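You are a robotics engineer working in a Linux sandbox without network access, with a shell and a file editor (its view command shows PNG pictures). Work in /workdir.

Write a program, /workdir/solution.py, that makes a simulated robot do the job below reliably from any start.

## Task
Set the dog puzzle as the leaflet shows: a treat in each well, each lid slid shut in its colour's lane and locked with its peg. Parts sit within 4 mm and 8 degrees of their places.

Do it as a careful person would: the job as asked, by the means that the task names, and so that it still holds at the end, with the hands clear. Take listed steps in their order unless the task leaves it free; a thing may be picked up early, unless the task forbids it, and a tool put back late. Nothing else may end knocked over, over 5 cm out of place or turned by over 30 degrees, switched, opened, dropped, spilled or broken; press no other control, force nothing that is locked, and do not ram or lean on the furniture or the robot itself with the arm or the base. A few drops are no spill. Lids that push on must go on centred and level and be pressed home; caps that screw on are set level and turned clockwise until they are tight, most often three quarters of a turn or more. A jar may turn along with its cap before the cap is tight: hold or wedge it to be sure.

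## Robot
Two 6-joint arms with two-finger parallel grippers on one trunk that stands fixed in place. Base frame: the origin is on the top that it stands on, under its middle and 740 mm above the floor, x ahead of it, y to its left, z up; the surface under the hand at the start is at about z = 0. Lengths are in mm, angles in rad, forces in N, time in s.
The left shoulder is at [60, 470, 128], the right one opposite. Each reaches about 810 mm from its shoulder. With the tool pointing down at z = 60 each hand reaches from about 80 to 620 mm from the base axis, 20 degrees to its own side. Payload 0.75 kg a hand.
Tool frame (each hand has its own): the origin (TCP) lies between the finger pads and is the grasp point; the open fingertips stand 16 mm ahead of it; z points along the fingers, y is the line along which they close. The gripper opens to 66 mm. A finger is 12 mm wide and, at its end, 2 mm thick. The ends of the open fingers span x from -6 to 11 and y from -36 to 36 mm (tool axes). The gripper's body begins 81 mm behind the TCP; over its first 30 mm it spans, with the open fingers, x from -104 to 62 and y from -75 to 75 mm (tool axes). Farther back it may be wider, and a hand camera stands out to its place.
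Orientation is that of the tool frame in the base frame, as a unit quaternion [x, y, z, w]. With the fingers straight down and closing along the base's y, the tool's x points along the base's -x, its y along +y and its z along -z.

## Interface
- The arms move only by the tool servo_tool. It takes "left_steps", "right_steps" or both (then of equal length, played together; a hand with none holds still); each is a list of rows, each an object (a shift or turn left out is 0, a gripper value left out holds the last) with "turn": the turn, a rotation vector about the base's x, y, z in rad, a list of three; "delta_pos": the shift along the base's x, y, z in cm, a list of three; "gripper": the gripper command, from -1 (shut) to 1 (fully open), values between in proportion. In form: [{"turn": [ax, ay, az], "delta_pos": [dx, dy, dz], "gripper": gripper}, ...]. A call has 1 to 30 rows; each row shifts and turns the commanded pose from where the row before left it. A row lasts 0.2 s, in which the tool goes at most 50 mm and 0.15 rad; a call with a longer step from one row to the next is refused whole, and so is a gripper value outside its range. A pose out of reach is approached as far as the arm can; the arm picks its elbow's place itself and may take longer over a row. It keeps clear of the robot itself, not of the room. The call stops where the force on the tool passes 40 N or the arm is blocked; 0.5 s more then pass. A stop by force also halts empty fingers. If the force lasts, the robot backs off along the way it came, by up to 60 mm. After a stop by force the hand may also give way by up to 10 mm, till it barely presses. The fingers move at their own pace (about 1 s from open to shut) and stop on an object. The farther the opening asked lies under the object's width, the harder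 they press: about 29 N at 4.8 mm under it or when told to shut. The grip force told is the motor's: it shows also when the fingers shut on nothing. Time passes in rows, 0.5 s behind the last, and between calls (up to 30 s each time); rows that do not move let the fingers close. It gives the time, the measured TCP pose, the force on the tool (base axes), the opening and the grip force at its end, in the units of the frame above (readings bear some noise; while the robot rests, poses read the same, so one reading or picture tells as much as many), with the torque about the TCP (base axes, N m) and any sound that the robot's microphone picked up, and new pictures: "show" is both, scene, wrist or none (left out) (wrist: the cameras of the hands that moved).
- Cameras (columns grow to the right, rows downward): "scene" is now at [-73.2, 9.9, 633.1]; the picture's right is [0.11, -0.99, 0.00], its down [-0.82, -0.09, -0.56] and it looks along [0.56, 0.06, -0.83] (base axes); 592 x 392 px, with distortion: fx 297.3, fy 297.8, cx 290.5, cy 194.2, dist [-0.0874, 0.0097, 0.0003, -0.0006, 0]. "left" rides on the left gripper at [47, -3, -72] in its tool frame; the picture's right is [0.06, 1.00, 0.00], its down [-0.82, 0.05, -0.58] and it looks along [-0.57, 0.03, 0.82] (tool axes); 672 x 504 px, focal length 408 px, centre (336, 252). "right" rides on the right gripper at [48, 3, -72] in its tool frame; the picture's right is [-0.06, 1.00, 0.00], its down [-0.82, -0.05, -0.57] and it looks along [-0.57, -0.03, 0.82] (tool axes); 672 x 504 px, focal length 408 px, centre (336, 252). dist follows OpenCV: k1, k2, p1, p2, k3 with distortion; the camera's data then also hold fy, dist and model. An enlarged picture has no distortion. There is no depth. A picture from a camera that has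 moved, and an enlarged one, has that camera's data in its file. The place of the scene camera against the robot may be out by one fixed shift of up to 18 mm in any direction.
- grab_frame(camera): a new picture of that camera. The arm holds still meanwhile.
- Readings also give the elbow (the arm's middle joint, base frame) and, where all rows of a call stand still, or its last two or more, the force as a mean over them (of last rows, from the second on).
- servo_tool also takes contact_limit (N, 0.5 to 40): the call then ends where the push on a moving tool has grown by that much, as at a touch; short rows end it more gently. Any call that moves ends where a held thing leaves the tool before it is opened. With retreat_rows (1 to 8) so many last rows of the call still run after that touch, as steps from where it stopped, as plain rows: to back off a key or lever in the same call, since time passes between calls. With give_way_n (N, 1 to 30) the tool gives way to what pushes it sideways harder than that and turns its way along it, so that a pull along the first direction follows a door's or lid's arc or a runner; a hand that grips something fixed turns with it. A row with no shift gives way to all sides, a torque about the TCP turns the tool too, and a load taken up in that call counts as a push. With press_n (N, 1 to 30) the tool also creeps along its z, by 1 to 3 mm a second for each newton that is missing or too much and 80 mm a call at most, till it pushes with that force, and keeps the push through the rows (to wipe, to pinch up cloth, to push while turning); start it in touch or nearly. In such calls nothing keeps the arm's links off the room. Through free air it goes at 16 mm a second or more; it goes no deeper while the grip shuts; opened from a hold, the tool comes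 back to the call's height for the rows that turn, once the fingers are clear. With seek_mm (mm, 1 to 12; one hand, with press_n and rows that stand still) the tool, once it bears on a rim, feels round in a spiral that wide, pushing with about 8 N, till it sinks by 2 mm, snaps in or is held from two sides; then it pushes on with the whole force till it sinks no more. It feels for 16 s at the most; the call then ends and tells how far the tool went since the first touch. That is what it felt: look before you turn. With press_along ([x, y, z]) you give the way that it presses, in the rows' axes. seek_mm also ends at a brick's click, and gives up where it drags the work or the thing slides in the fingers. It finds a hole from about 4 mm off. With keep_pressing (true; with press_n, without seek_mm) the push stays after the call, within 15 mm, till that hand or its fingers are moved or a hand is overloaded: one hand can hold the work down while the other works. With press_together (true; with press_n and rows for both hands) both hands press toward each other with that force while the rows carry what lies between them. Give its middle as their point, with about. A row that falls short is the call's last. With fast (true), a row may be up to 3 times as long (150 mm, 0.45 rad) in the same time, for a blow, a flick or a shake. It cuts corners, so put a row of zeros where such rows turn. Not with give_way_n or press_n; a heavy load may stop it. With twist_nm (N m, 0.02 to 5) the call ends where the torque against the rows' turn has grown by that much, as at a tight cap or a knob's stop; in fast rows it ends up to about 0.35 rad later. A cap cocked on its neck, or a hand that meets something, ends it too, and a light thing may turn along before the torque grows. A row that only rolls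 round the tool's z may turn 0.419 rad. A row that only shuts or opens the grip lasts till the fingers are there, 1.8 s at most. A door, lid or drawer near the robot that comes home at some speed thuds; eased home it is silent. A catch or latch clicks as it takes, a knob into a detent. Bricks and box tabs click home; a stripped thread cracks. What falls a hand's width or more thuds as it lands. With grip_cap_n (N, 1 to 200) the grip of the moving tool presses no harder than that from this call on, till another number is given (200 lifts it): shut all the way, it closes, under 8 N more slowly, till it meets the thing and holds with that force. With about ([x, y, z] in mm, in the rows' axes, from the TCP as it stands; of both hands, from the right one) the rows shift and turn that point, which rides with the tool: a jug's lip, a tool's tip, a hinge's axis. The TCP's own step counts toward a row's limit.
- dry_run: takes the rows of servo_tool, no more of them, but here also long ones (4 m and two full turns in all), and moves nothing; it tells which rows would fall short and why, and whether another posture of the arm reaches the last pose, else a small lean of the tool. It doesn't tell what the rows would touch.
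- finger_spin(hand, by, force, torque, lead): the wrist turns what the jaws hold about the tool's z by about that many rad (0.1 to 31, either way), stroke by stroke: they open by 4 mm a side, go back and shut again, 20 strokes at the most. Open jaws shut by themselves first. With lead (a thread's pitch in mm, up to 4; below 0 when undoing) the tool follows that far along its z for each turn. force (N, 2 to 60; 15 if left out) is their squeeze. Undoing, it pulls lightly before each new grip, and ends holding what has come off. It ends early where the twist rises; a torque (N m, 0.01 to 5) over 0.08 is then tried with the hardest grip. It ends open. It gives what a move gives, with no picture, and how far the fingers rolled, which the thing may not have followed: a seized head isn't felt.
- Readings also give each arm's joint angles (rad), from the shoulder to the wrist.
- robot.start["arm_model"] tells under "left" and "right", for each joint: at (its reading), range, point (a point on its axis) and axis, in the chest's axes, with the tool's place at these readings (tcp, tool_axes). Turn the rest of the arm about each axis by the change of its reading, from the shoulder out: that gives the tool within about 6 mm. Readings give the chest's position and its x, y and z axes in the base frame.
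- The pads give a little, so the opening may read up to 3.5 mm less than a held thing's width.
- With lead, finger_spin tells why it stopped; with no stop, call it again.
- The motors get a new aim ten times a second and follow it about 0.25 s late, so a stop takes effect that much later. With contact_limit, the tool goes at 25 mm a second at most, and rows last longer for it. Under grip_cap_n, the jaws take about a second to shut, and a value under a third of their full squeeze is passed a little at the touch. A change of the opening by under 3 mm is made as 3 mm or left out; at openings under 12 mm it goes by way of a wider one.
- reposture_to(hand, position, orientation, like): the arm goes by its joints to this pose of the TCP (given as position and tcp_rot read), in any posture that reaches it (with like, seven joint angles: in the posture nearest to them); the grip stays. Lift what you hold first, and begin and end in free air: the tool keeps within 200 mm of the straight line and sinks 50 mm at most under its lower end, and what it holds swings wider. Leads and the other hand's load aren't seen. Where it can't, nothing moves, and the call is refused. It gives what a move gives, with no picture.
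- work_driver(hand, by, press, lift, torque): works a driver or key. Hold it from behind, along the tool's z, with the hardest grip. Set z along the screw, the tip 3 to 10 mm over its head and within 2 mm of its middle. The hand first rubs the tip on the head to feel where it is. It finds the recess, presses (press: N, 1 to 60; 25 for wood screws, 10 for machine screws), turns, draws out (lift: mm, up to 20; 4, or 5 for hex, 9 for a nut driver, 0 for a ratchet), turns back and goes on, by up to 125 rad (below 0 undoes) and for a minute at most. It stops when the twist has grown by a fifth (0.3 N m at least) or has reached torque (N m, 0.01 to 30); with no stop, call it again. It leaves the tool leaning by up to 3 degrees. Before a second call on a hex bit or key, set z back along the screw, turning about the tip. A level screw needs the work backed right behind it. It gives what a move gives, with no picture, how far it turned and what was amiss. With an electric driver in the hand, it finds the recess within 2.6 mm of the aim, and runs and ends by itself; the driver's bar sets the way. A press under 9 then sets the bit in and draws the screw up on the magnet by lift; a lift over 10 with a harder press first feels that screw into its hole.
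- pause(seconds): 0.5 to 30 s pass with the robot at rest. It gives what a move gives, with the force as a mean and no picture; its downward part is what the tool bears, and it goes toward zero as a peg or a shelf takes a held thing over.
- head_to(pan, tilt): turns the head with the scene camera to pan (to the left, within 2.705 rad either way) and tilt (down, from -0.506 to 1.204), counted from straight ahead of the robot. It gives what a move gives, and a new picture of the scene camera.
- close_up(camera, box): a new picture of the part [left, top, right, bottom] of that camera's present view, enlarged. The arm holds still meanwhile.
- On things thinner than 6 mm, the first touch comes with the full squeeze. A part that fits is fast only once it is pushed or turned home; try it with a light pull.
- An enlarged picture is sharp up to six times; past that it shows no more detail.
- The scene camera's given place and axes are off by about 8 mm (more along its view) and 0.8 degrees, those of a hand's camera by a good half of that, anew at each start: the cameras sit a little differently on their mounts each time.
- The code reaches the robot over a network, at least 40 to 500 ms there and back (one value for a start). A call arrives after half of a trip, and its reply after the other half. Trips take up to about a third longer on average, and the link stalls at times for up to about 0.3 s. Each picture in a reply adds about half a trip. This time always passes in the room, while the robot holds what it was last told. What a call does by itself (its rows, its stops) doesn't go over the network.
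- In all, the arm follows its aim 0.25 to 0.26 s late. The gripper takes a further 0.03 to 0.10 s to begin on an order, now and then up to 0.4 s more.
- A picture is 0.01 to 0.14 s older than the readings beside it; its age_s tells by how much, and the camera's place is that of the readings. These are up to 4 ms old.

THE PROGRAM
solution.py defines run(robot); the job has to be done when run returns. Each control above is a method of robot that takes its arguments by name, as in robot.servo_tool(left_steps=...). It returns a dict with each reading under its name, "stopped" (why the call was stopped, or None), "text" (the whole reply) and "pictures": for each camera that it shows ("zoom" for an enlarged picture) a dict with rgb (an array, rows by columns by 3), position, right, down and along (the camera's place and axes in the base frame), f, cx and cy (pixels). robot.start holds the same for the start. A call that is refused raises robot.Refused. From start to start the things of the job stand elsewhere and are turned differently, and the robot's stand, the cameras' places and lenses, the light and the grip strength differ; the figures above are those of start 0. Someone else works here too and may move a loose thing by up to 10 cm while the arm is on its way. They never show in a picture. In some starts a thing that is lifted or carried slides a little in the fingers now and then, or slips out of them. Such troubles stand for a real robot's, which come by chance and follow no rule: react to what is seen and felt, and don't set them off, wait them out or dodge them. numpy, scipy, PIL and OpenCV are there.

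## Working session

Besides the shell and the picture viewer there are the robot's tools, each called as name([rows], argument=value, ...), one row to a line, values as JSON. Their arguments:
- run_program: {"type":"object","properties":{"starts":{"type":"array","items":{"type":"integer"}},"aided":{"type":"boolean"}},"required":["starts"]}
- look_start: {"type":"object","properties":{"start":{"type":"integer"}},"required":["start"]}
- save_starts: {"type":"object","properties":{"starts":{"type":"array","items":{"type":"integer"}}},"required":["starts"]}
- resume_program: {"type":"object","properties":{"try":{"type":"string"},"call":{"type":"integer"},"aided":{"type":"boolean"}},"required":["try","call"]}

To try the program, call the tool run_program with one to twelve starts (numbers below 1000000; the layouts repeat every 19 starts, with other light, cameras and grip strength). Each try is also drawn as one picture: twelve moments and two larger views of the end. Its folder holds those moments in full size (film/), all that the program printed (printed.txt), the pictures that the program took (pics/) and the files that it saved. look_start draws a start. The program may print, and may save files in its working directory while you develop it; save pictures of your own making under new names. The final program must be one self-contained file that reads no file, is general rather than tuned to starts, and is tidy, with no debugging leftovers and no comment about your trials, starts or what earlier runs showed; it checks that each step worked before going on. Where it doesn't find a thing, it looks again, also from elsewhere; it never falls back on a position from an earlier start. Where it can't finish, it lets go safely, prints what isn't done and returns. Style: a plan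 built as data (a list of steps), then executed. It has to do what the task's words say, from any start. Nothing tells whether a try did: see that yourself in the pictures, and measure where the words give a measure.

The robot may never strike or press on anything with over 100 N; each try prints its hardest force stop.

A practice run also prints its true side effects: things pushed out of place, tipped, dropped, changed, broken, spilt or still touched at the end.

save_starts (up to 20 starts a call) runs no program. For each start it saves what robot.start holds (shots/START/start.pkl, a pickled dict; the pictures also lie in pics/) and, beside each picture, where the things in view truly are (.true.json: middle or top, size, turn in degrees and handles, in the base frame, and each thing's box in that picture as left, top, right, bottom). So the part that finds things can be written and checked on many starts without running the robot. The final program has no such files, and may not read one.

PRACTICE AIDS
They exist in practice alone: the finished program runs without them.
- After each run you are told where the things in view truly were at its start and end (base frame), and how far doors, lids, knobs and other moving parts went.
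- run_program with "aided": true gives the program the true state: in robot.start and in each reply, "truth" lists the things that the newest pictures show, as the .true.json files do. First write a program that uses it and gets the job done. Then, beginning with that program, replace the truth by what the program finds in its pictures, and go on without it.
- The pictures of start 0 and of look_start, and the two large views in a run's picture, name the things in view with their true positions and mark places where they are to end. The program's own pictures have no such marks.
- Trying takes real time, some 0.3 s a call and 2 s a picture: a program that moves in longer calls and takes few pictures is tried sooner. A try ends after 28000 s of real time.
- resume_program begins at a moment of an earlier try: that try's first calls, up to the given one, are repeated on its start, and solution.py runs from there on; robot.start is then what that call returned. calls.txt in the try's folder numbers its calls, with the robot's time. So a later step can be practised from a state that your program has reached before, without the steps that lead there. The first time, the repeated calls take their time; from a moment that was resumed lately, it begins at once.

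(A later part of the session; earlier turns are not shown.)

```bash
cd /workdir; cat src/30_vision.py src/35_finding.py
```

```text
# ---------------------------------------------------------------- pictures

# Colour classes after grey balance, as ranges of hue in degrees, each with its least saturation.
HUES = {RED: [(-20, 11, 0.33)], BROWN: [(11, 26, 0.33)], WOOD: [(26, 50, 0.25)],
        YELLOW: [(39.5, 68, 0.48), (35.5, 68, 0.7)], GREEN: [(75, 145, 0.25)], BLUE: [(200, 240, 0.27)]}
# The paints' shares of red, green and blue.
PAINTS = {RED: (0.58, 0.22, 0.20), BLUE: (0.21, 0.30, 0.49), YELLOW: (0.47, 0.39, 0.14), GREEN: (0.31, 0.45, 0.24),
          BROWN: (0.51, 0.31, 0.18)}


def likeness(image, colours):
    """How well the pixels suit each of these colour classes: from 0 to 1, and one half on its border."""
    hue, saturation, value = np.moveaxis(cv2.cvtColor(image, cv2.COLOR_RGB2HSV), -1, 0)
    hue, chroma = (hue + 60) % 360 - 60, saturation * value

    def margin(low, high, least):
        return np.min([(hue - low) / 12, (high - hue) / 12, (saturation - least) / 0.3, (chroma - 16) / 20], 0)

    return [np.clip(0.5 + np.max([margin(*span) for span in HUES[colour]], 0), 0, 1) for colour in colours]


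def classify(image):
    value = np.maximum(np.maximum(image[..., 0], image[..., 1]), image[..., 2])
    labels = np.select([value < 62, value > 205], [DARK, GLARE], OTHER).astype(np.uint8)
    for colour, suits in zip(HUES, likeness(image, HUES)):
        labels[suits > 0.5] = colour
    return labels


def grey_of(picture):
    """A camera's colour cast, taken from the grey table that fills most of its picture."""
    height, width = picture["rgb"].shape[:2]
    pixels = picture["rgb"][height // 8:-height // 8:2, width // 5:-width // 5:2].reshape(-1, 3).astype(float)
    tint = pixels / np.maximum(pixels.mean(1, keepdims=True), 1)
    lit, grey = (pixels.max(1) > 60) & (pixels.max(1) < 200), np.ones(3)
    for tolerance in (0.17, 0.08):
        near = lit & (np.abs(tint - grey).max(1) < tolerance)
        if near.sum() > 300:
            grey = np.median(tint[near], 0)
    return grey


class View:
    """An undistorted, colour-balanced picture with its pixels sorted into colour classes."""

    def __init__(self, picture, grey):
        rgb = np.asarray(picture["rgb"], np.float32)
        self.focal, self.centre = picture["f"], np.array([picture["cx"], picture["cy"]]) - 0.5
        if np.any(picture.get("dist", 0)):
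            lens = np.array([[self.focal, 0, self.centre[0]], [0, picture["fy"], self.centre[1]], [0, 0, 1]])
            ideal = lens.copy()
            ideal[1, 1] = self.focal
            rgb = cv2.undistort(rgb, lens, np.asarray(picture["dist"], float), None, ideal)
        self.size = np.array(rgb.shape[1::-1])
        self.read = shift(*picture["position"])
        self.read[:3, :3] = Rotation.from_matrix(np.c_[picture["right"], picture["down"], picture["along"]]).as_matrix()
        self.image = cv2.GaussianBlur(rgb / grey.astype(np.float32), (0, 0), 0.7)
        self.labels = classify(self.image)
        self.hidden = np.zeros(self.labels.shape, np.uint8)
        self.board = None           # the board's pose before the camera, where it may hide parts
        self.contrast = None

    def project(self, points):
        return points[..., :2] / np.maximum(points[..., 2:], 5.0) * self.focal + self.centre

    def ray(self, pixels):
        flat = (np.asarray(pixels, float) - self.centre) / self.focal
        return np.concatenate([flat, np.ones(flat.shape[:-1] + (1,))], -1)

    def on_level(self, camera, pixels, height):
        """Where the pixels' rays meet a level plane, for a camera at this pose."""
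        rays = self.ray(pixels) @ camera[:3, :3].T
        return camera[:3, 3] + rays * ((height - camera[2, 3]) / np.minimum(rays[..., 2], -0.05))[..., None]

    def lookup(self, layer, pixels):
        index = np.clip(np.rint(pixels).astype(int), 0, self.size - 1)
        return layer[index[..., 1], index[..., 0]]

    def shows(self, pixels, margin=4):
        return ((pixels > margin) & (pixels < self.size - margin - 1)).all(-1) & (self.lookup(self.hidden, pixels) == 0)

    def polygons(self, pieces, pose):
        """The silhouette of each convex piece that lies in front of the camera."""
        placed = [transform(pose, piece) for piece in pieces]
        return [cv2.convexHull(self.project(piece).astype(np.float32))[:, 0]
                for piece in placed if piece[:, 2].max() > 20]

    def mask(self, pieces, pose, grow=0):
        mask = np.zeros(self.labels.shape, np.uint8)
        for polygon in self.polygons(pieces, pose):
            cv2.fillConvexPoly(mask, np.rint(polygon * 8).astype(np.int32), 1, shift=3)
        return cv2.dilate(mask, np.ones((2 * grow + 1,) * 2, np.uint8)) if grow else mask

    def hide(self, pieces, pose, grow=3):
        self.hidden |= self.mask(pieces, pose, grow)

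    def edges(self, pose, points, tangents):
        """Pixels, pixel tangents and outward normals of model edge points."""
        pixels = self.project(transform(pose, points))
        along = unit(self.project(transform(pose, points + 0.1 * tangents)) - pixels)
        return pixels, along, along[:, ::-1] * [-1, 1]

    def find_edges(self, pixels, along, normals, radius, rate):
        """Looks along each normal for the best step in colour; gives its offset and whether there is one.

        rate(steps, inner, outer) weighs each candidate by its step and the colours on its two sides.
        """
        offsets = np.arange(-radius - 3, radius + 3.1, 0.5)
        track = pixels[:, None] + offsets[:, None] * normals[:, None]
        profile = sum(cv2.remap(self.image, (track + side * along[:, None]).astype(np.float32), None,
                                cv2.INTER_LINEAR, borderMode=cv2.BORDER_REPLICATE) for side in (-1.2, 0, 1.2)) / 3
        sides = (profile[:, :-2] + profile[:, 1:-1] + profile[:, 2:]) / 3
        steps = profile[:, 6:-4] - profile[:, 4:-6]
        strength = norm(steps)
        peak = np.zeros(strength.shape, bool)
        peak[:, 1:-1] = (strength[:, 1:-1] >= strength[:, :-2]) & (strength[:, 1:-1] > strength[:, 2:])
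        offsets = offsets[5:-5]
        contrast = strength / (profile[:, 5:-5].mean(2) + 25)
        score = np.sqrt(contrast) * (contrast > 0.04) * peak * rate(steps, sides[:, :-8], sides[:, 8:])
        score *= self.shows(track[:, 5:-5], 2) * np.exp(-0.5 * (offsets / radius) ** 2)
        rows, best = np.arange(len(pixels)), score.argmax(1).clip(1, len(offsets) - 2)
        before, at, after = (strength[rows, best + k] for k in (-1, 0, 1))
        fraction = np.clip(0.5 * (before - after) / np.minimum(before - 2 * at + after, -1e-6), -1, 1)
        return offsets[best] + 0.5 * fraction, score[rows, best] > 0


@dataclass
class Fit:
    """A model's pose in the camera's frame."""
    pose: np.ndarray
    information: np.ndarray     # of a small motion in the model's frame, from the picture alone
    matched: int
    expected: int

    @property
    def share(self):
        return self.matched / max(self.expected, 1)


def adjoint(pose):
    """Turns a small motion given in pose's frame into the same motion given in the outer frame."""
    matrix = np.kron(np.eye(2), pose[:3, :3])
    matrix[3:, :3] = np.cross(pose[:3, 3], pose[:3, :3].T).T
    return matrix


@dataclass
class Prior:
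    """An expected pose, with the covariance of a small motion in the model's frame."""
    pose: np.ndarray
    covariance: np.ndarray


def spread(turns, shifts, frame=np.eye(4)):
    """The covariance of independent turns about and shifts along the axes of a frame."""
    carry = adjoint(frame)
    return carry @ np.diag(np.r_[np.ones(3) * turns, np.ones(3) * shifts] ** 2) @ carry.T


def fit_edges(view, outline, rater, pose, prior, radii):
    """Moves a model until its edges lie on the picture's, looking ever nearer to them."""
    pull = np.linalg.inv(prior.covariance)
    for radius in radii:
        points, tangents, kinds = outline(view, pose)
        pixels, along, normals = view.edges(pose, points, tangents)
        shown = view.shows(pixels) & (transform(pose, points)[:, 2] > 20)
        if shown.sum() < 8:
            return Fit(pose, np.zeros((6, 6)), 0, 0)
        offsets, found = view.find_edges(pixels[shown], along[shown], normals[shown], radius, rater(kinds[shown]))
        points, pixels, normals = (column[shown][found] for column in (points, pixels, normals))
        goals = (pixels * normals).sum(1) + offsets[found]
        for scale in np.array([0.6, 0.35, 0.25]) * radius:
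            placed = transform(pose, points)
            errors = goals - (view.project(placed) * normals).sum(1)
            slope = np.c_[normals, -(normals * placed[:, :2]).sum(1) / placed[:, 2]] * view.focal / placed[:, 2:]
            slope = slope @ pose[:3, :3]
            jacobian = np.c_[np.cross(points, slope), slope]
            weights = 1 / (1 + (errors / scale) ** 2) ** 2 / max(1.3, 0.3 * radius) ** 2
            information = jacobian.T @ (jacobian * weights[:, None])
            gradient = jacobian.T @ (weights * errors) + pull @ to_vector(inverse(pose) @ prior.pose)
            pose = pose @ from_vector(np.linalg.solve(information + pull, gradient))
    return Fit(pose, information, int((np.abs(errors) < 1.0).sum()), int(shown.sum()))


def board_rater(kinds):
    kinds = kinds[:, None]

    def rate(steps, *sides):
        inner, outer = map(classify, sides)
        wood_in, wood_out = (np.isin(side, (WOOD, BROWN, GLARE)) for side in (inner, outer))
        hole = wood_out & (wood_in | (inner == DARK)) & (steps.sum(2) > 0)
        dot = wood_out & (inner == kinds - DOT + RED)
        return np.select([kinds == HOLE, kinds >= DOT, kinds == RIM], [hole, dot, wood_in], wood_in & wood_out)
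    return rate


def board_contrast(view):
    """Half-size maps of how well each pixel suits each kind of board edge, in 12 directions."""
    if view.contrast is None:
        wood = cv2.morphologyEx(np.isin(view.labels, (WOOD, BROWN)).astype(np.float32), cv2.MORPH_CLOSE, np.ones((3, 3)))
        inside = cv2.erode(np.maximum(wood, view.labels == DARK) * (view.hidden == 0), np.ones((5, 5)))
        inside *= cv2.dilate(wood, np.ones((9, 9)))
        angles = np.arange(12)[:, None, None] * np.pi / 6
        slopes = []
        for layer, weight in ((np.log(view.image.mean(2) + 15), inside), (wood, view.hidden == 0)):
            smooth = cv2.GaussianBlur(layer, (0, 0), 1.0)
            du, dv = (cv2.pyrDown(cv2.GaussianBlur(cv2.Sobel(smooth, -1, *order) * weight, (0, 0), 1.5))
                      for order in ((1, 0), (0, 1)))
            slopes.append((du * np.cos(angles) + dv * np.sin(angles)).astype(np.float32))
        light, wooden = slopes
        view.contrast = np.stack([np.clip(2 * light, -1, 1), np.clip(-wooden, -0.5, 0.5),
                                  np.clip(2 * np.abs(light), 0, 0.4), np.clip(wooden, -1, 1)])
    return view.contrast


def search_board(view, poses, reach, keep):
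    """Slides each trial pose over the picture by up to reach pixels; gives the best matches."""
    half = reach // 2
    maps = np.pad(board_contrast(view), ((0, 0), (0, 0), (2 * half,) * 2, (2 * half,) * 2))
    windows = np.lib.stride_tricks.sliding_window_view(maps, (2 * half + 1,) * 2, (2, 3))
    results = []
    for pose in poses:
        points, tangents, kinds = BOARD.outline(view, pose)
        pixels, _, normals = view.edges(pose, points, tangents)
        near = ((pixels > 2 - reach) & (pixels < view.size + reach - 4)).all(1) & (transform(pose, points)[:, 2] > 20)
        if near.sum() < 20:
            continue
        u, v = np.rint(pixels[near] / 2).astype(int).T + half
        bins = np.rint(np.arctan2(normals[near, 1], normals[near, 0]) * 6 / np.pi).astype(int) % 12
        votes = windows[np.minimum(kinds[near], DOT), bins, v, u].sum(0)
        slide = 2.0 * (np.array(np.unravel_index(votes.argmax(), votes.shape))[::-1] - half)
        middle = pixels[near].mean(0)
        swing = np.cross(unit(view.ray(middle)), unit(view.ray(middle + slide)))
        results.append((votes.max(), from_vector(np.r_[swing, 0, 0, 0]) @ pose))
    return [pose for _, pose in sorted(results, key=lambda result: -result[0])[:keep]]


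def fit_board(view, prior, poses, reach, keep=3):
    """The best fit of the board that starts from one of the trial poses."""
    fits = [fit_edges(view, BOARD.outline, board_rater, pose, prior, (12, 9, 6, 4, 3, 2))
            for pose in search_board(view, poses, reach, keep)]
    return max(fits, key=lambda fit: fit.matched - 0.3 * fit.expected, default=Fit(prior.pose, np.zeros((6, 6)), 0, 0))


def part_outline(shape):
    """A function that gives points along a part's silhouette, as BoardModel.outline does."""
    def outline(view, pose):
        points, tangents, polygons = [], [], []
        for piece in shape.pieces:
            pixels = view.project(transform(pose, piece)).astype(np.float32)
            order = cv2.convexHull(pixels, clockwise=True, returnPoints=False)[:, 0]
            loop = np.r_[order, order[0]]
            lengths = np.r_[0, np.cumsum(norm(np.diff(pixels[loop], axis=0)))]
            marks = np.arange(0.5, lengths[-1], max(2.0, lengths[-1] / 160))
            side = np.searchsorted(lengths, marks) - 1
            runs = piece[loop[side + 1]] - piece[loop[side]]
            points.append(piece[loop[side]] + runs * ((marks - lengths[side]) / np.diff(lengths)[side])[:, None])
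            tangents.append(unit(runs))
            polygons.append(pixels[order])
        for i, own in enumerate(points):
            pixels = view.project(transform(pose, own))
            for polygon in polygons[:i] + polygons[i + 1:]:
                free = np.array([cv2.pointPolygonTest(polygon, tuple(pixel), True) < -2 for pixel in pixels], bool)
                points[i], tangents[i], pixels = points[i][free], tangents[i][free], pixels[free]
        points, tangents = np.vstack(points), np.vstack(tangents)
        if view.board is not None:
            seen = ~BOARD.hides(transform(inverse(view.board) @ pose, points), view.board)
            points, tangents = points[seen], tangents[seen]
        return points, tangents, np.full(len(points), shape.colour)
    return outline


def part_rater(kinds):
    """A glossy side mirrors what lies round it, so an edge also counts where the colour only tends to the paint's."""
    def rate(steps, *sides):
        within, beyond = (likeness(side, kinds[:1])[0] for side in sides)
        inner, outer = (norm((side + 3) / (side + 3).sum(2, keepdims=True) - PAINTS[kinds[0]]) for side in sides)
        telling = np.clip((within - beyond - 0.1) / 0.4, 0.15, 1) * (within > 0.3)
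        tending = np.clip((outer - inner - 0.015) / 0.05, 0, 0.8) * (beyond < 0.5)
        return np.max([telling, tending, 0.15 * (classify(sides[0]) == GLARE)], 0)
    return rate


def painted(view, shape, pose):
    """How much of a part's outline has its paint just inside it."""
    pixels, _, normals = view.edges(pose, *part_outline(shape)(view, pose)[:2])
    colours = view.lookup(view.image, (pixels - 5 * normals)[view.shows(pixels)])[None]
    return np.mean((likeness(colours, [shape.colour])[0] > 0.3) | (classify(colours) == GLARE))


def fit_part(view, shape, poses, covariance):
    """The best fit of a part that starts from one of these poses in the camera's frame."""
    fits = [fit_edges(view, part_outline(shape), part_rater, pose, Prior(pose, covariance), radii)
            for pose in poses for radii in ((4, 3, 2), (10, 7, 5, 3, 2, 2))]
    for fit in fits:
        fit.matched = int(fit.matched * min(1.0, painted(view, shape, fit.pose) / 0.3)) if fit.matched > 12 else 0
    return max(fits, key=lambda fit: fit.matched - 0.3 * fit.expected)


# ---------------------------------------------------------------- finding things

def on_table(point):
    return -200 < point[0] < 740 and abs(point[1]) < 610


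def spot_board(view, camera):
    """The board's rough pose, up to half a turn, from the patch of wood that has its size."""
    cell, origin = 4.0, np.array([-200.0, -700.0])
    cells = grid(np.arange(260), np.arange(350))
    pixels = view.project(transform(inverse(camera), np.c_[cells * cell + origin, np.full(len(cells), DECK_Z)]))
    labels, shown = view.lookup(view.labels, pixels), view.shows(pixels)
    wood = np.where(np.isin(labels, (WOOD, BROWN)), 1, np.where(labels == OTHER, -1, 0)) * shown
    wood, best = wood.reshape(260, 350).astype(np.float32), (0.3, None)
    offsets = grid(*[np.arange(-55, 56) * cell] * 2)
    for yaw in np.arange(0, 180, 5) * DEG:
        outside = (np.abs(offsets @ turn(2, yaw)[:2, :2]) - BOARD_HALF).max(1).reshape(111, 111)
        template = (outside < 0) / (outside < 0).sum() - ((outside > 12) & (outside < 36)) / 3000
        scores = cv2.filter2D(wood, -1, template.astype(np.float32), borderType=cv2.BORDER_CONSTANT)
        if scores.max() > best[0]:
            middle = np.array(np.unravel_index(scores.argmax(), scores.shape)) * cell + origin
            best = scores.max(), shift(*middle) @ turn(2, yaw)
    return best[1]


def spot_leaflet(view, camera):
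    """The leaflet's pose, from the outline of its bright face; None if nothing looks like it."""
    light = cv2.GaussianBlur(np.log(view.image.min(2) + 30), (0, 0), 1.2)
    foot, top = LEAFLET[0], LEAFLET[1]
    outline = [(foot * [u, 1, 1], unit(top - foot)) for u in np.linspace(-0.95, 0.95, 14)]
    outline += [((foot + v * (top - foot)) * [u, 1, 1], u * X) for u in (-1, 1) for v in np.linspace(0.04, 0.6, 7)]
    points, inward = np.array(outline).transpose(1, 0, 2)

    def score(places, depth):
        poses = inverse(camera) @ shift(places[:, 0], places[:, 1]) @ turn(2, places[:, 2])
        inner, outer = (view.project(transform(poses, points + side * depth * inward)) for side in (1, -1))
        steps = np.clip(view.lookup(light, inner) - view.lookup(light, outer), -0.2, 0.3)
        return (steps * view.shows(inner) * view.shows(outer) * (view.lookup(view.labels, outer) != DARK)).mean(1)

    places = grid(np.arange(400, 860, 12), np.arange(-450, 451, 15), np.arange(-120, -59, 4) * DEG)
    best = places[score(places, 12).argmax()]
    places = best + grid(np.arange(-14, 15, 2), np.arange(-15, 16, 3), np.arange(-4, 5) * DEG)
    scores = score(places, 6)
    best = places[scores.argmax()]
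    return shift(*best[:2]) @ turn(2, best[2]) if scores.max() > 0.08 else None


def match_silhouette(view, camera, shape, box, poses):
    """Slides the silhouette of each pose over a box of the picture; gives (score, pose) for each."""
    sight = inverse(camera)
    outlines = [view.polygons(shape.pieces, sight @ pose) for pose in poses]
    size = max(np.ptp(np.vstack(polygons), axis=0).max() for polygons in outlines)
    scale, side = 40 / size, 52
    corner = box[:2] - 0.8 * side / scale
    own = view.labels == shape.colour
    evidence = np.dstack([own, view.labels == OTHER]) & (view.hidden == 0)[..., None]
    evidence = cv2.blur(evidence.astype(np.float32), (max(1, round(1 / scale)),) * 2)
    evidence = cv2.warpAffine(evidence, np.c_[np.eye(2), -corner] * scale, (box[2:] * scale + 1.6 * side).astype(int))
    matches = []
    for pose, polygons in zip(poses, outlines):
        middle = (np.vstack(polygons).min(0) + np.vstack(polygons).max(0)) / 2
        inside = np.zeros((side, side), np.uint8)
        for polygon in polygons:
            cv2.fillConvexPoly(inside, np.rint(((polygon - middle) * scale + side / 2) * 8).astype(np.int32), 1, shift=3)
        rim = cv2.dilate(inside, np.ones((9, 9), np.uint8)) - cv2.dilate(inside, np.ones((3, 3), np.uint8))
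        template = (np.dstack([inside - 1.5 * rim, -0.7 * inside]) / inside.sum()).astype(np.float32)
        _, score, _, place = cv2.minMaxLoc(cv2.matchTemplate(evidence, template, cv2.TM_CCORR))
        centre = transform(pose, shape.middle)
        pixel = view.project(transform(sight, centre)) + (np.array(place) + side / 2) / scale + corner - middle
        matches.append((score, shift(*view.on_level(camera, pixel, centre[2]) - centre) @ pose))
    return matches


def spot_parts(view, camera, shape, floor, tumbled, near=None, within=np.inf):
    """The best resting pose on each patch of the part's colour, as (score, pose), best first.

    floor(point) tells the height of what a part would rest on there.
    """
    own = ((view.labels == shape.colour) & (view.hidden == 0)).astype(np.uint8)
    _, _, stats, centroids = cv2.connectedComponentsWithStats(cv2.morphologyEx(own, cv2.MORPH_CLOSE, np.ones((3, 3))))
    rests, found = shape.rests(tumbled), []
    for (*box, area), centroid in zip(stats[1:], centroids[1:]):
        options = []
        for level in {floor(view.on_level(camera, centroid, z + shape.height / 2)) for z in (0, DECK_Z)}:
            point = view.on_level(camera, centroid, level + shape.height / 2)
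            scale = transform(inverse(camera), point)[2] / view.focal
            if (not 100 < area * scale**2 < 12000 or scale * view.focal < 50 or not on_table(point)
                    or (near is not None and norm(point[:2] - near[:2]) > within)):
                continue
            for _ in range(2):
                matches = match_silhouette(view, camera, shape, np.array(box), shift(*point[:2], level) @ rests)
                score, pose = max(((score - 0.05 * (tilt(pose) > 0.1), pose) for score, pose in matches), key=first)
                point = transform(pose, shape.middle)
            (left, top), (right, bottom) = np.maximum(centroid + np.array([[-45], [45]]) / scale, 0).astype(int)
            crowding = np.clip(own[top:bottom, left:right].sum() / area - 1.3, 0, 1) * (shape.kind != "treat")
            options.append((score - 0.35 * crowding - 0.3 * (abs(floor(point) - level) > 15), pose))
        found += sorted(options, key=first)[-1:]
    return sorted(found, key=first, reverse=True)
```

```bash
cd /workdir; cat src/40_arm.py src/50_planner.py
```

```text
# ---------------------------------------------------------------- the arms

WIDE_OPEN = 66.0
PAD = np.array([2.5, 0.0, 12.0])            # where the fingers take hold, in the tool's frame
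BACKLASH = np.array([0, 0.011, 0.009, 0, 0, 0])     # how far friction lets a joint trail its command


class Setback(Exception):
    """A step went wrong; it may be tried again after a fresh look."""


def finger_section(opening, side, back):
    """The corners of a finger, some way back from its tip: inner ones first."""
    inner, outer = opening / 2 + 0.097 * back, opening / 2 + 1.65 + 0.44 * back
    low, high = -1.65 - 0.35 * back, 8.4 + 0.2 * back
    return np.array([[x, side * y, 16.05 - back] for y in (inner, outer) for x in (low, high)])


def finger_pieces(opening):
    return [np.vstack([finger_section(opening, side, back) for back in (0, 72)]) for side in (1, -1)]


def fit_fingers(view, eye, opening):
    """Fits the fingers' silhouette, which tells how the camera sits on the hand."""
    points, tangents = [], []
    for side in (1, -1):
        tip, stem = finger_section(opening, side, 0), finger_section(opening, side, 30)
        path = np.array([stem[3], tip[3], tip[1], tip[0], stem[0]])[::side]
        for start, end in zip(path, path[1:]):
            count = int(min(20, norm(end - start) + 1))
            points.append(np.linspace(start, end, count + 2)[1:-1])
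            tangents.append(np.tile(unit(end - start), (count, 1)))
    outline = np.vstack(points), np.vstack(tangents), np.full(sum(map(len, points)), DARK)

    def rate(steps, inner, outer):
        return np.isin(classify(inner), (DARK, OTHER)) & (classify(outer) != DARK) & (steps.sum(2) > 0)

    prior = Prior(inverse(eye), spread(0.4 * DEG, 5.0, eye))
    return fit_edges(view, lambda *_: outline, lambda _: rate, prior.pose, prior, (45, 30, 20, 12, 7, 4, 3, 2))


def small_pose(vector):
    """The pose given by three turns in degrees and three shifts."""
    return from_vector(np.r_[vector[:3] * DEG, vector[3:]])


class Arm:
    """One arm with its gripper and camera. Poses are true ones unless they are called read."""

    def __init__(self, robot, side):
        self.robot, self.side, self.reply = robot, side, robot.start
        self.kinematics = Kinematics(robot.start["arm_model"][side], robot.start["chest position"])
        self.grey = grey_of(robot.start["pictures"][side])
        self.eye = inverse(self.read) @ View(robot.start["pictures"][side], self.grey).read
        self.errors = np.zeros(18)          # of the joints' zeros, the arm's stand and its hand
        self.aim = self.read
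        self.slack = np.zeros(6)
        self.drag = np.zeros(3)             # the force that the joints' friction feigns in the present glide
        self.mishaps = []                   # poses at which something went wrong
        self.home = shift(*self.kinematics.shoulder * [1, 0.96, 0] + [270, 0, 260]) @ tool_down(0)

    @property
    def read(self):
        pose = shift(*self.reply[f"{self.side}_position"])
        pose[:3, :3] = Rotation.from_quat(self.reply[f"{self.side}_tcp_rot"]).as_matrix()
        return pose

    @property
    def opening(self):
        return self.reply[f"{self.side}_gripper_width"]

    @property
    def force(self):
        return np.array(self.reply[f"{self.side}_contact_force"])

    @property
    def pose(self):
        return self.true_pose(self.kinematics.joints(self.read), self.errors)

    @property
    def camera(self):
        return self.pose @ self.eye

    def true_pose(self, joints, errors):
        return small_pose(errors[6:12]) @ self.kinematics.tool(joints + errors[:6] * DEG) @ small_pose(errors[12:])

    def joints_for(self, pose):
        """The joint readings that put the tool at a true pose."""
        ideal = inverse(small_pose(self.errors[6:12])) @ pose @ inverse(small_pose(self.errors[12:]))
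        return self.kinematics.joints(ideal) - self.errors[:6] * DEG

    def look(self):
        view = View(self.robot.grab_frame(camera=self.side)["pictures"][self.side], self.grey)
        view.hide(finger_pieces(self.opening), inverse(self.eye), 4)
        return view

    def find_fingers(self):
        """Measures the camera's colour cast and its place on the hand; tells whether that worked."""
        picture = self.robot.grab_frame(camera=self.side)["pictures"][self.side]
        self.grey = grey_of(picture)
        fit = fit_fingers(View(picture, self.grey), self.eye, self.opening)
        if fit.share > 0.6:
            self.eye = inverse(fit.pose)
        return fit.share > 0.6

    def rows(self, path):
        """The rows that lead the command along a path of read poses."""
        steps = [difference(after, before) for before, after in zip([self.aim, *path], path)]
        counts = [int(max(norm(step[:3]) / 0.145, norm(step[3:]) / 45)) + 1 for step in steps]
        return [{"turn": (step[:3] / count).tolist(), "delta_pos": (step[3:] / count / 10).tolist()}
                for step, count in zip(steps, counts) for _ in range(count)]

    def play(self, path, opening=None, **options):
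        rows = self.rows(path)
        if opening is not None:
            rows[0]["gripper"] = float(np.clip(2 * opening / WIDE_OPEN - 1, -1, 1))
        for start in range(0, len(rows), 30):
            self.reply = self.robot.servo_tool(**{f"{self.side}_steps": rows[start:start + 30]}, **options)
            if self.reply["stopped"]:
                self.aim, self.slack = self.read, np.zeros(6)
                raise Setback(f"the {self.side} arm stopped: {self.reply['stopped']}")
        self.aim = path[-1]

    def reaches(self, stations):
        """Asks the robot itself whether it can go through these joint angles."""
        path = self.route(stations, 0.3)
        rows = [{"turn": step[:3].tolist(), "delta_pos": (step[3:] / 10).tolist()}
                for step in map(difference, path, [self.aim, *path])]
        try:
            return "would fall short" not in self.robot.dry_run(**{f"{self.side}_steps": rows[:30]})["text"]
        except self.robot.Refused:
            return False

    def route(self, stations, pace=0.06):
        """Read poses that lead through these joint angles, easing in and out and never sagging."""
        path, start = [], self.kinematics.joints(self.aim)
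        for end in stations:
            count = int(1.3 * (np.abs(end - start) * [1, 1, 0.7, 0.6, 0.6, 0.45]).max() / pace) + 2
            even = np.arange(count + 1) / count
            done = even - 0.6 * np.sin(2 * np.pi * even) / (2 * np.pi)
            poses = self.kinematics.tool(start + done[:, None] * (end - start))
            poses[:, 2, 3] = np.maximum(poses[:, 2, 3], np.interp(done, [0, 1], poses[[0, -1], 2, 3]))
            path, start = path + list(poses[1:]), end
        return path

    def follow(self, path, opening=None):
        joints = self.kinematics.joints(np.array([self.aim, *path]))
        self.play(path, opening)
        self.drag = np.zeros(3)
        self.slack = BACKLASH * np.clip((joints[-1] - joints[-min(5, len(joints))]) / 0.02, -1, 1)

    def grip(self, opening, force=None):
        self.play([self.aim], opening, **({"grip_cap_n": force} if force else {}))

    def nudge(self, goal, tip, pace, opening=None):
        """Shifts the command by what the tip, a point of the tool, lacks of its goal.

        The big joints stick, so small sideways errors are taken out by leaning the wrist.
        """
        wrist = -self.kinematics.hand * Z
        aside = (transform(goal, wrist) - transform(self.pose, wrist)) * [1, 1, 0]
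        if norm(aside) < 7.5:
            lever, aside = goal[:3, :3] @ (tip - wrist), unit(aside) * min(norm(aside), 4.0)
            goal = about(transform(goal, tip), from_vector(np.r_[np.cross(lever, aside) / (lever @ lever), 0, 0, 0])) @ goal
        joints, now = self.joints_for(goal), self.kinematics.joints(self.read)
        if norm(transform(goal, wrist) - transform(self.pose, wrist)) > 6.0:
            slack = np.where(np.abs(joints - now) > 0.006, BACKLASH * np.sign(joints - now), self.slack)
            joints, self.slack = joints + slack - self.slack, slack
        step = difference(self.kinematics.tool(joints), self.read)
        count = int(max(norm(step[3:]) / pace, norm(step[:3]) / 0.05)) + 1
        self.play([moved(self.aim, step * (row + 1) / count) for row in range(count)], opening)

    def lack(self, goal, tip=PAD):
        return transform(goal, tip) - transform(self.pose, tip)

    def glide(self, goal, tip=PAD, way=-Z, stride=25.0, within=(1.0, 2.5), opening=None):
        """Goes along a line to the goal in strides, keeping the tip on that line.

        within holds the errors allowed across and along the line; with no limit across, it never turns back.
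        It ends early where something bars the way, and takes the push off again. Gives what is left of the way.
        """
        barred, spare, arrived, onward = 0.0, 6, False, np.isinf(within[0])
        for _ in range(40):
            lack = self.lack(goal, tip)
            ahead = lack @ way
            arrived = (ahead if onward else abs(ahead)) < within[1] + 1.5 * arrived
            spare -= arrived
            aligned = (norm(difference(goal, self.pose)[:3]) < 1.6 * DEG
                       and norm((lack - ahead * way) * [1, 1, 0.3]) < within[0])
            if arrived and opening is None and (onward or aligned or spare < 0):
                break
            advance = 0.0 if arrived else np.clip(ahead, -stride, min(stride, max(0.65 * ahead, 8.0)))
            self.nudge(shift(*(advance - ahead) * way) @ goal, tip, max(2.0, stride / 4), opening)
            opening = None
            gained, push, drag = ahead - self.lack(goal, tip) @ way, -self.force @ way, self.drag @ way
            pressed = 1 < drag < push - 5 and gained < 0.8 * advance
            barred = barred + advance - gained if advance > 0 and (pressed or gained < 0.4 * advance) else 0.0
            if barred > 13.0 or (barred and pressed):
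                self.play([shift(*-barred * way) @ self.aim])
                return ahead - gained
            if advance > 0 and not barred:
                self.drag = way * max(drag, push, 3.0)
        return self.lack(goal, tip) @ way

    def rise(self, height, opening=None):
        """Goes straight up by about that much."""
        if height > 3:
            self.nudge(shift(z=height) @ self.pose, PAD, 10.0, opening)


@dataclass
class Sighting:
    """The board as a hand's camera saw it at some joint readings."""
    arm: Arm
    joints: np.ndarray
    fit: Fit

    def misfit(self, errors, board):
        """How far a guess of the arm's errors and the board's pose is off, in standard deviations."""
        camera = self.arm.true_pose(self.joints, errors) @ self.arm.eye
        covariance = (np.linalg.inv(self.fit.information + 1e-6 * np.eye(6))
                      + spread(0.12 * DEG, 0.4, inverse(self.fit.pose)))
        return np.linalg.solve(np.linalg.cholesky(covariance), to_vector(inverse(camera @ self.fit.pose) @ board))


def calibrate(arms, sightings, board):
    """The arms' errors and the level board that explain the sightings best, and the misfit that is left."""
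    expected = np.r_[1.2, 1.2, 1.2, 4, 4, 4, 0.15, 0.15, 0.3, 1, 1, 0.7, 0.3, 0.3, 0.3, 0.5, 0.5, 0.5]
    expected = np.r_[np.tile(expected, len(arms)), 15, 15, 1.5]

    def unpack(values):
        return dict(zip(arms, values[:-3].reshape(-1, 18))), board @ shift(*values[-3:-1]) @ turn(2, values[-1] * DEG)

    def misfits(values):
        errors, pose = unpack(values)
        return np.concatenate([sighting.misfit(errors[sighting.arm], pose) for sighting in sightings] + [values / expected])

    start = np.r_[np.concatenate([arm.errors for arm in arms]), 0, 0, 0]
    result = least_squares(misfits, start, x_scale=expected, ftol=1e-4)
    return *unpack(result.x), 2 * result.cost


# ---------------------------------------------------------------- planning

CLEAR_Z = 80.0              # a hand and its load travel at least this high over the table
LONGEST_SPAN = 588.0        # from shoulder to wrist
LEANS = np.arange(-60, 61, 10) * DEG
GRIP_HEIGHT = {"treat": 12.0, "lid": 17.0, "peg": 40.0}
FACES = np.array([[np.cos(yaw) * np.cos(rise), np.sin(yaw) * np.cos(rise), np.sin(rise)]
                  for yaw, rise in grid(np.arange(8) * 45, [0, 29]) * DEG] + [Z, -Z])
# Balls (x, y, z, radius) that cover the gripper's body, its cameras and the wrist, in the tool's frame.
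HAND_BALLS = np.array([[0, y, -100, 27] for y in (-54, -27, 0, 27, 54)]
                      + [[-45, 0, -105, 28], [-80, -10, -106, 28], [-80, 10, -106, 28], [44, 0, -82, 21],
                         [0, 0, -140, 45], [0, 0, -190, 42]], float)


def solid(corners, pose, margin):
    """The faces (normal, offset) of a convex body round the corners, grown by a margin."""
    normals = FACES @ pose[:3, :3].T
    return np.c_[normals, (transform(pose, corners) @ normals.T).max(0) + margin]


def hand_balls(opening):
    balls = [HAND_BALLS]
    for side in (1, -1):
        for back in (0, 4, 8, 12, 16, 21, 27, 35, 46, 60):
            corners = finger_section(opening, side, back)
            points = corners if back < 20 else np.vstack([corners, corners[2:].mean(0)])
            balls.append(np.c_[points, np.full(len(points), 0.04 * back)])
    return np.vstack(balls)


def clearances(tools, balls, solids):
    """For each tool pose, the least distance of balls that ride on the tool from the table and from each solid."""
    centres = transform(tools, balls[:, :3])
    gaps = np.full(tools.shape[:-2] + (len(solids) + 1,), np.inf)
    gaps[..., -1] = (centres[..., 2] - balls[:, 3]).min(-1)
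    for index, faces in enumerate(solids):
        near = (tools[..., :3, 3] @ faces[:, :3].T - faces[:, 3]).max(-1) < 240
        gaps[near, index] = ((centres[near] @ faces[:, :3].T - faces[:, 3]).max(-1) - balls[:, 3]).min(-1)
    return gaps


def posture_cost(arm, tools, leeway=0.0):
    """Grows as the arm nears the end of its reach or of a joint's range; infinite beyond."""
    kinematics = arm.kinematics
    joints = arm.joints_for(tools)
    span = np.maximum(kinematics.span(tools), kinematics.span(kinematics.tool(joints)))
    room = np.minimum(joints - kinematics.limits[:, 0], kinematics.limits[:, 1] - joints).min(-1)
    room = np.minimum(room - 0.2, joints[..., 4] - 0.3)
    cost = (np.maximum(span - 545, 0) / 25) ** 2 + np.exp(-np.maximum(room, 0) / 0.1) + np.abs(joints[..., 3])
    return np.where((span < LONGEST_SPAN + 2 * leeway) & (room > -0.04 * leeway), cost, np.inf)


def lean_of(tools):
    return np.arccos(np.clip(-tools[..., 2, 2], -1, 1))


def mishap_cost(arm, tools):
    """Makes a new try differ from those that went wrong."""
    return sum(2.0 * (norm(tools[..., :2, 3] - pose[:2, 3]) < 50) * ((tools[..., :3, :3] * pose[:3, :3]).sum((-1, -2)) > 2.8)
               for pose in arm.mishaps)


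def work_cost(arm, tools, lift, opening, solids, leeway=0.0):
    """What it costs to come straight down to each tool pose from lift above it; leeway eats into the margins."""
    cost = posture_cost(arm, tools, leeway) + posture_cost(arm, shift(z=lift) @ tools, leeway)
    cost += 4 * lean_of(tools) ** 2 + mishap_cost(arm, tools)
    usable = np.isfinite(cost)
    gaps = np.min([clearances(shift(z=z) @ tools[usable], hand_balls(opening), solids) for z in (0, lift / 3, lift)], 0)
    cost[usable] += np.where(gaps > -leeway, 3 * np.exp(-np.maximum(gaps, -leeway) / 3), np.inf).sum(-1)
    return cost


def blindness(arm, tools, board):
    """Grows as less of the board lies in the open upper part of the hand's picture."""
    points = transform(inverse(tools @ arm.eye) @ board, BOARD.points[::6])
    seen = (np.abs(points[..., 0]) < 0.8 * points[..., 2]) & (np.abs(points[..., 1] + 0.28 * points[..., 2]) < 0.32 * points[..., 2])
    return 3 * np.exp(-seen.mean(-1) / 0.1)


def holds(height):
    """The tool's poses in a part's frame, by yaw and lean, with the pads on its axis at a height."""
    yaws = np.arange(YAWS) * 2 * np.pi / YAWS
    return shift(z=height) @ tool_down(yaws[:, None], LEANS) @ shift(*-PAD)


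def grip_width(shape, hold):
    """The part's width between the fingers."""
    return np.ptp(hold[..., :3, 1] @ shape.pieces[-1].T, axis=-1)


def lift_over(pose):
    """How far a part at this pose, or a hand that takes it, rises to travel."""
    return max(CLEAR_Z - pose[2, 3], 45.0)


def on_flats(shape):
    """Which holds close on an upright part's narrowest side."""
    widths = grip_width(shape, holds(GRIP_HEIGHT[shape.kind]))
    return widths < widths.min() + 0.3


def hold_costs(arm, shape, pose, solids, spare, leeway=0.0):
    """The cost of each hold on a part at pose, with the fingers wider than the part by spare."""
    options = holds(GRIP_HEIGHT[shape.kind])
    tools, widths = pose @ options, grip_width(shape, options)
    usable = (np.abs(tools[..., 2, 1]) < 0.2) & (lean_of(tools) < 65 * DEG)
    costs = np.full(widths.shape, np.inf)
    if usable.any():
        width = widths.min() if tilt(pose) < 45 * DEG else widths[usable].max()
        costs[usable] = work_cost(arm, tools[usable], lift_over(pose), width + spare, solids, leeway)
    return costs


def by_heading(costs):
    """The costs of the holds on an upright part, for each heading that it may be turned to."""
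    return np.array([np.roll(costs, -spin, 0) for spin in range(YAWS)])


@dataclass
class Grasp:
    """A way to take a part: with which arm, by which of its ends and with which hold."""
    cost: float
    arm: Arm
    end: np.ndarray
    hold: np.ndarray


@dataclass
class Stage:
    """A bare place on the table, where a part can be stood and taken anew."""
    pose: np.ndarray
    holds: dict             # by arm, the cost of each heading and hold
    onward: np.ndarray      # by heading, the cost of taking the part from there to its seat


def viewpoints(arm, spots, distance, solids, margin):
    """Tool poses from which the hand's camera looks at one of the spots."""
    leans = np.array([-20, -5, 10, 25]) * DEG
    turns = tool_down(np.arange(YAWS)[:, None] * 2 * np.pi / YAWS, leans).reshape(-1, 4, 4)
    focus = transform(arm.eye, distance * unit(np.array([0, -0.15, 1])))
    tools = np.concatenate([shift(*spot) @ turns @ shift(*-focus) for spot in spots])
    tools = tools[posture_cost(arm, tools) < 2.5]
    return tools[clearances(tools, hand_balls(WIDE_OPEN), solids).min(-1) > margin]


def far_apart(arm, tools, count):
    """Some of the tool poses, each as unlike those before it in posture as can be."""
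    joints = arm.joints_for(tools) * [2, 2, 1.5, 1.5, 1.5, 0.6]
    chosen = [norm(joints - joints.mean(0)).argmin()]
    while len(chosen) < min(count, len(tools)):
        chosen.append(norm(joints[:, None] - joints[chosen]).min(1).argmax())
    return tools[chosen]


def find_route(arm, goal, balls, solids):
    """Joint angles that lead to the goal: directly if that is free, else by way of the arm drawn in."""
    kinematics = arm.kinematics
    start, end = kinematics.joints(arm.aim), arm.joints_for(goal)
    drawn = kinematics.joints(shift(*kinematics.shoulder + [290, 0, 80]) @ tool_down(0))
    leave, arrive = (np.r_[joints[0], drawn[1:5], joints[5]] for joints in (start, end))
    options = []
    for stations in ([end], [arrive, end], [leave, end], [leave, arrive, end]):
        tools = arm.true_pose(kinematics.joints(np.array([arm.aim, *arm.route(stations)])), arm.errors)
        gaps = clearances(tools, balls, solids).min(-1)
        options.append((min(gaps.min() - min(gaps[0], gaps[-1], 12.0), -2.0), stations))
    return max(options, key=first)[1]
```

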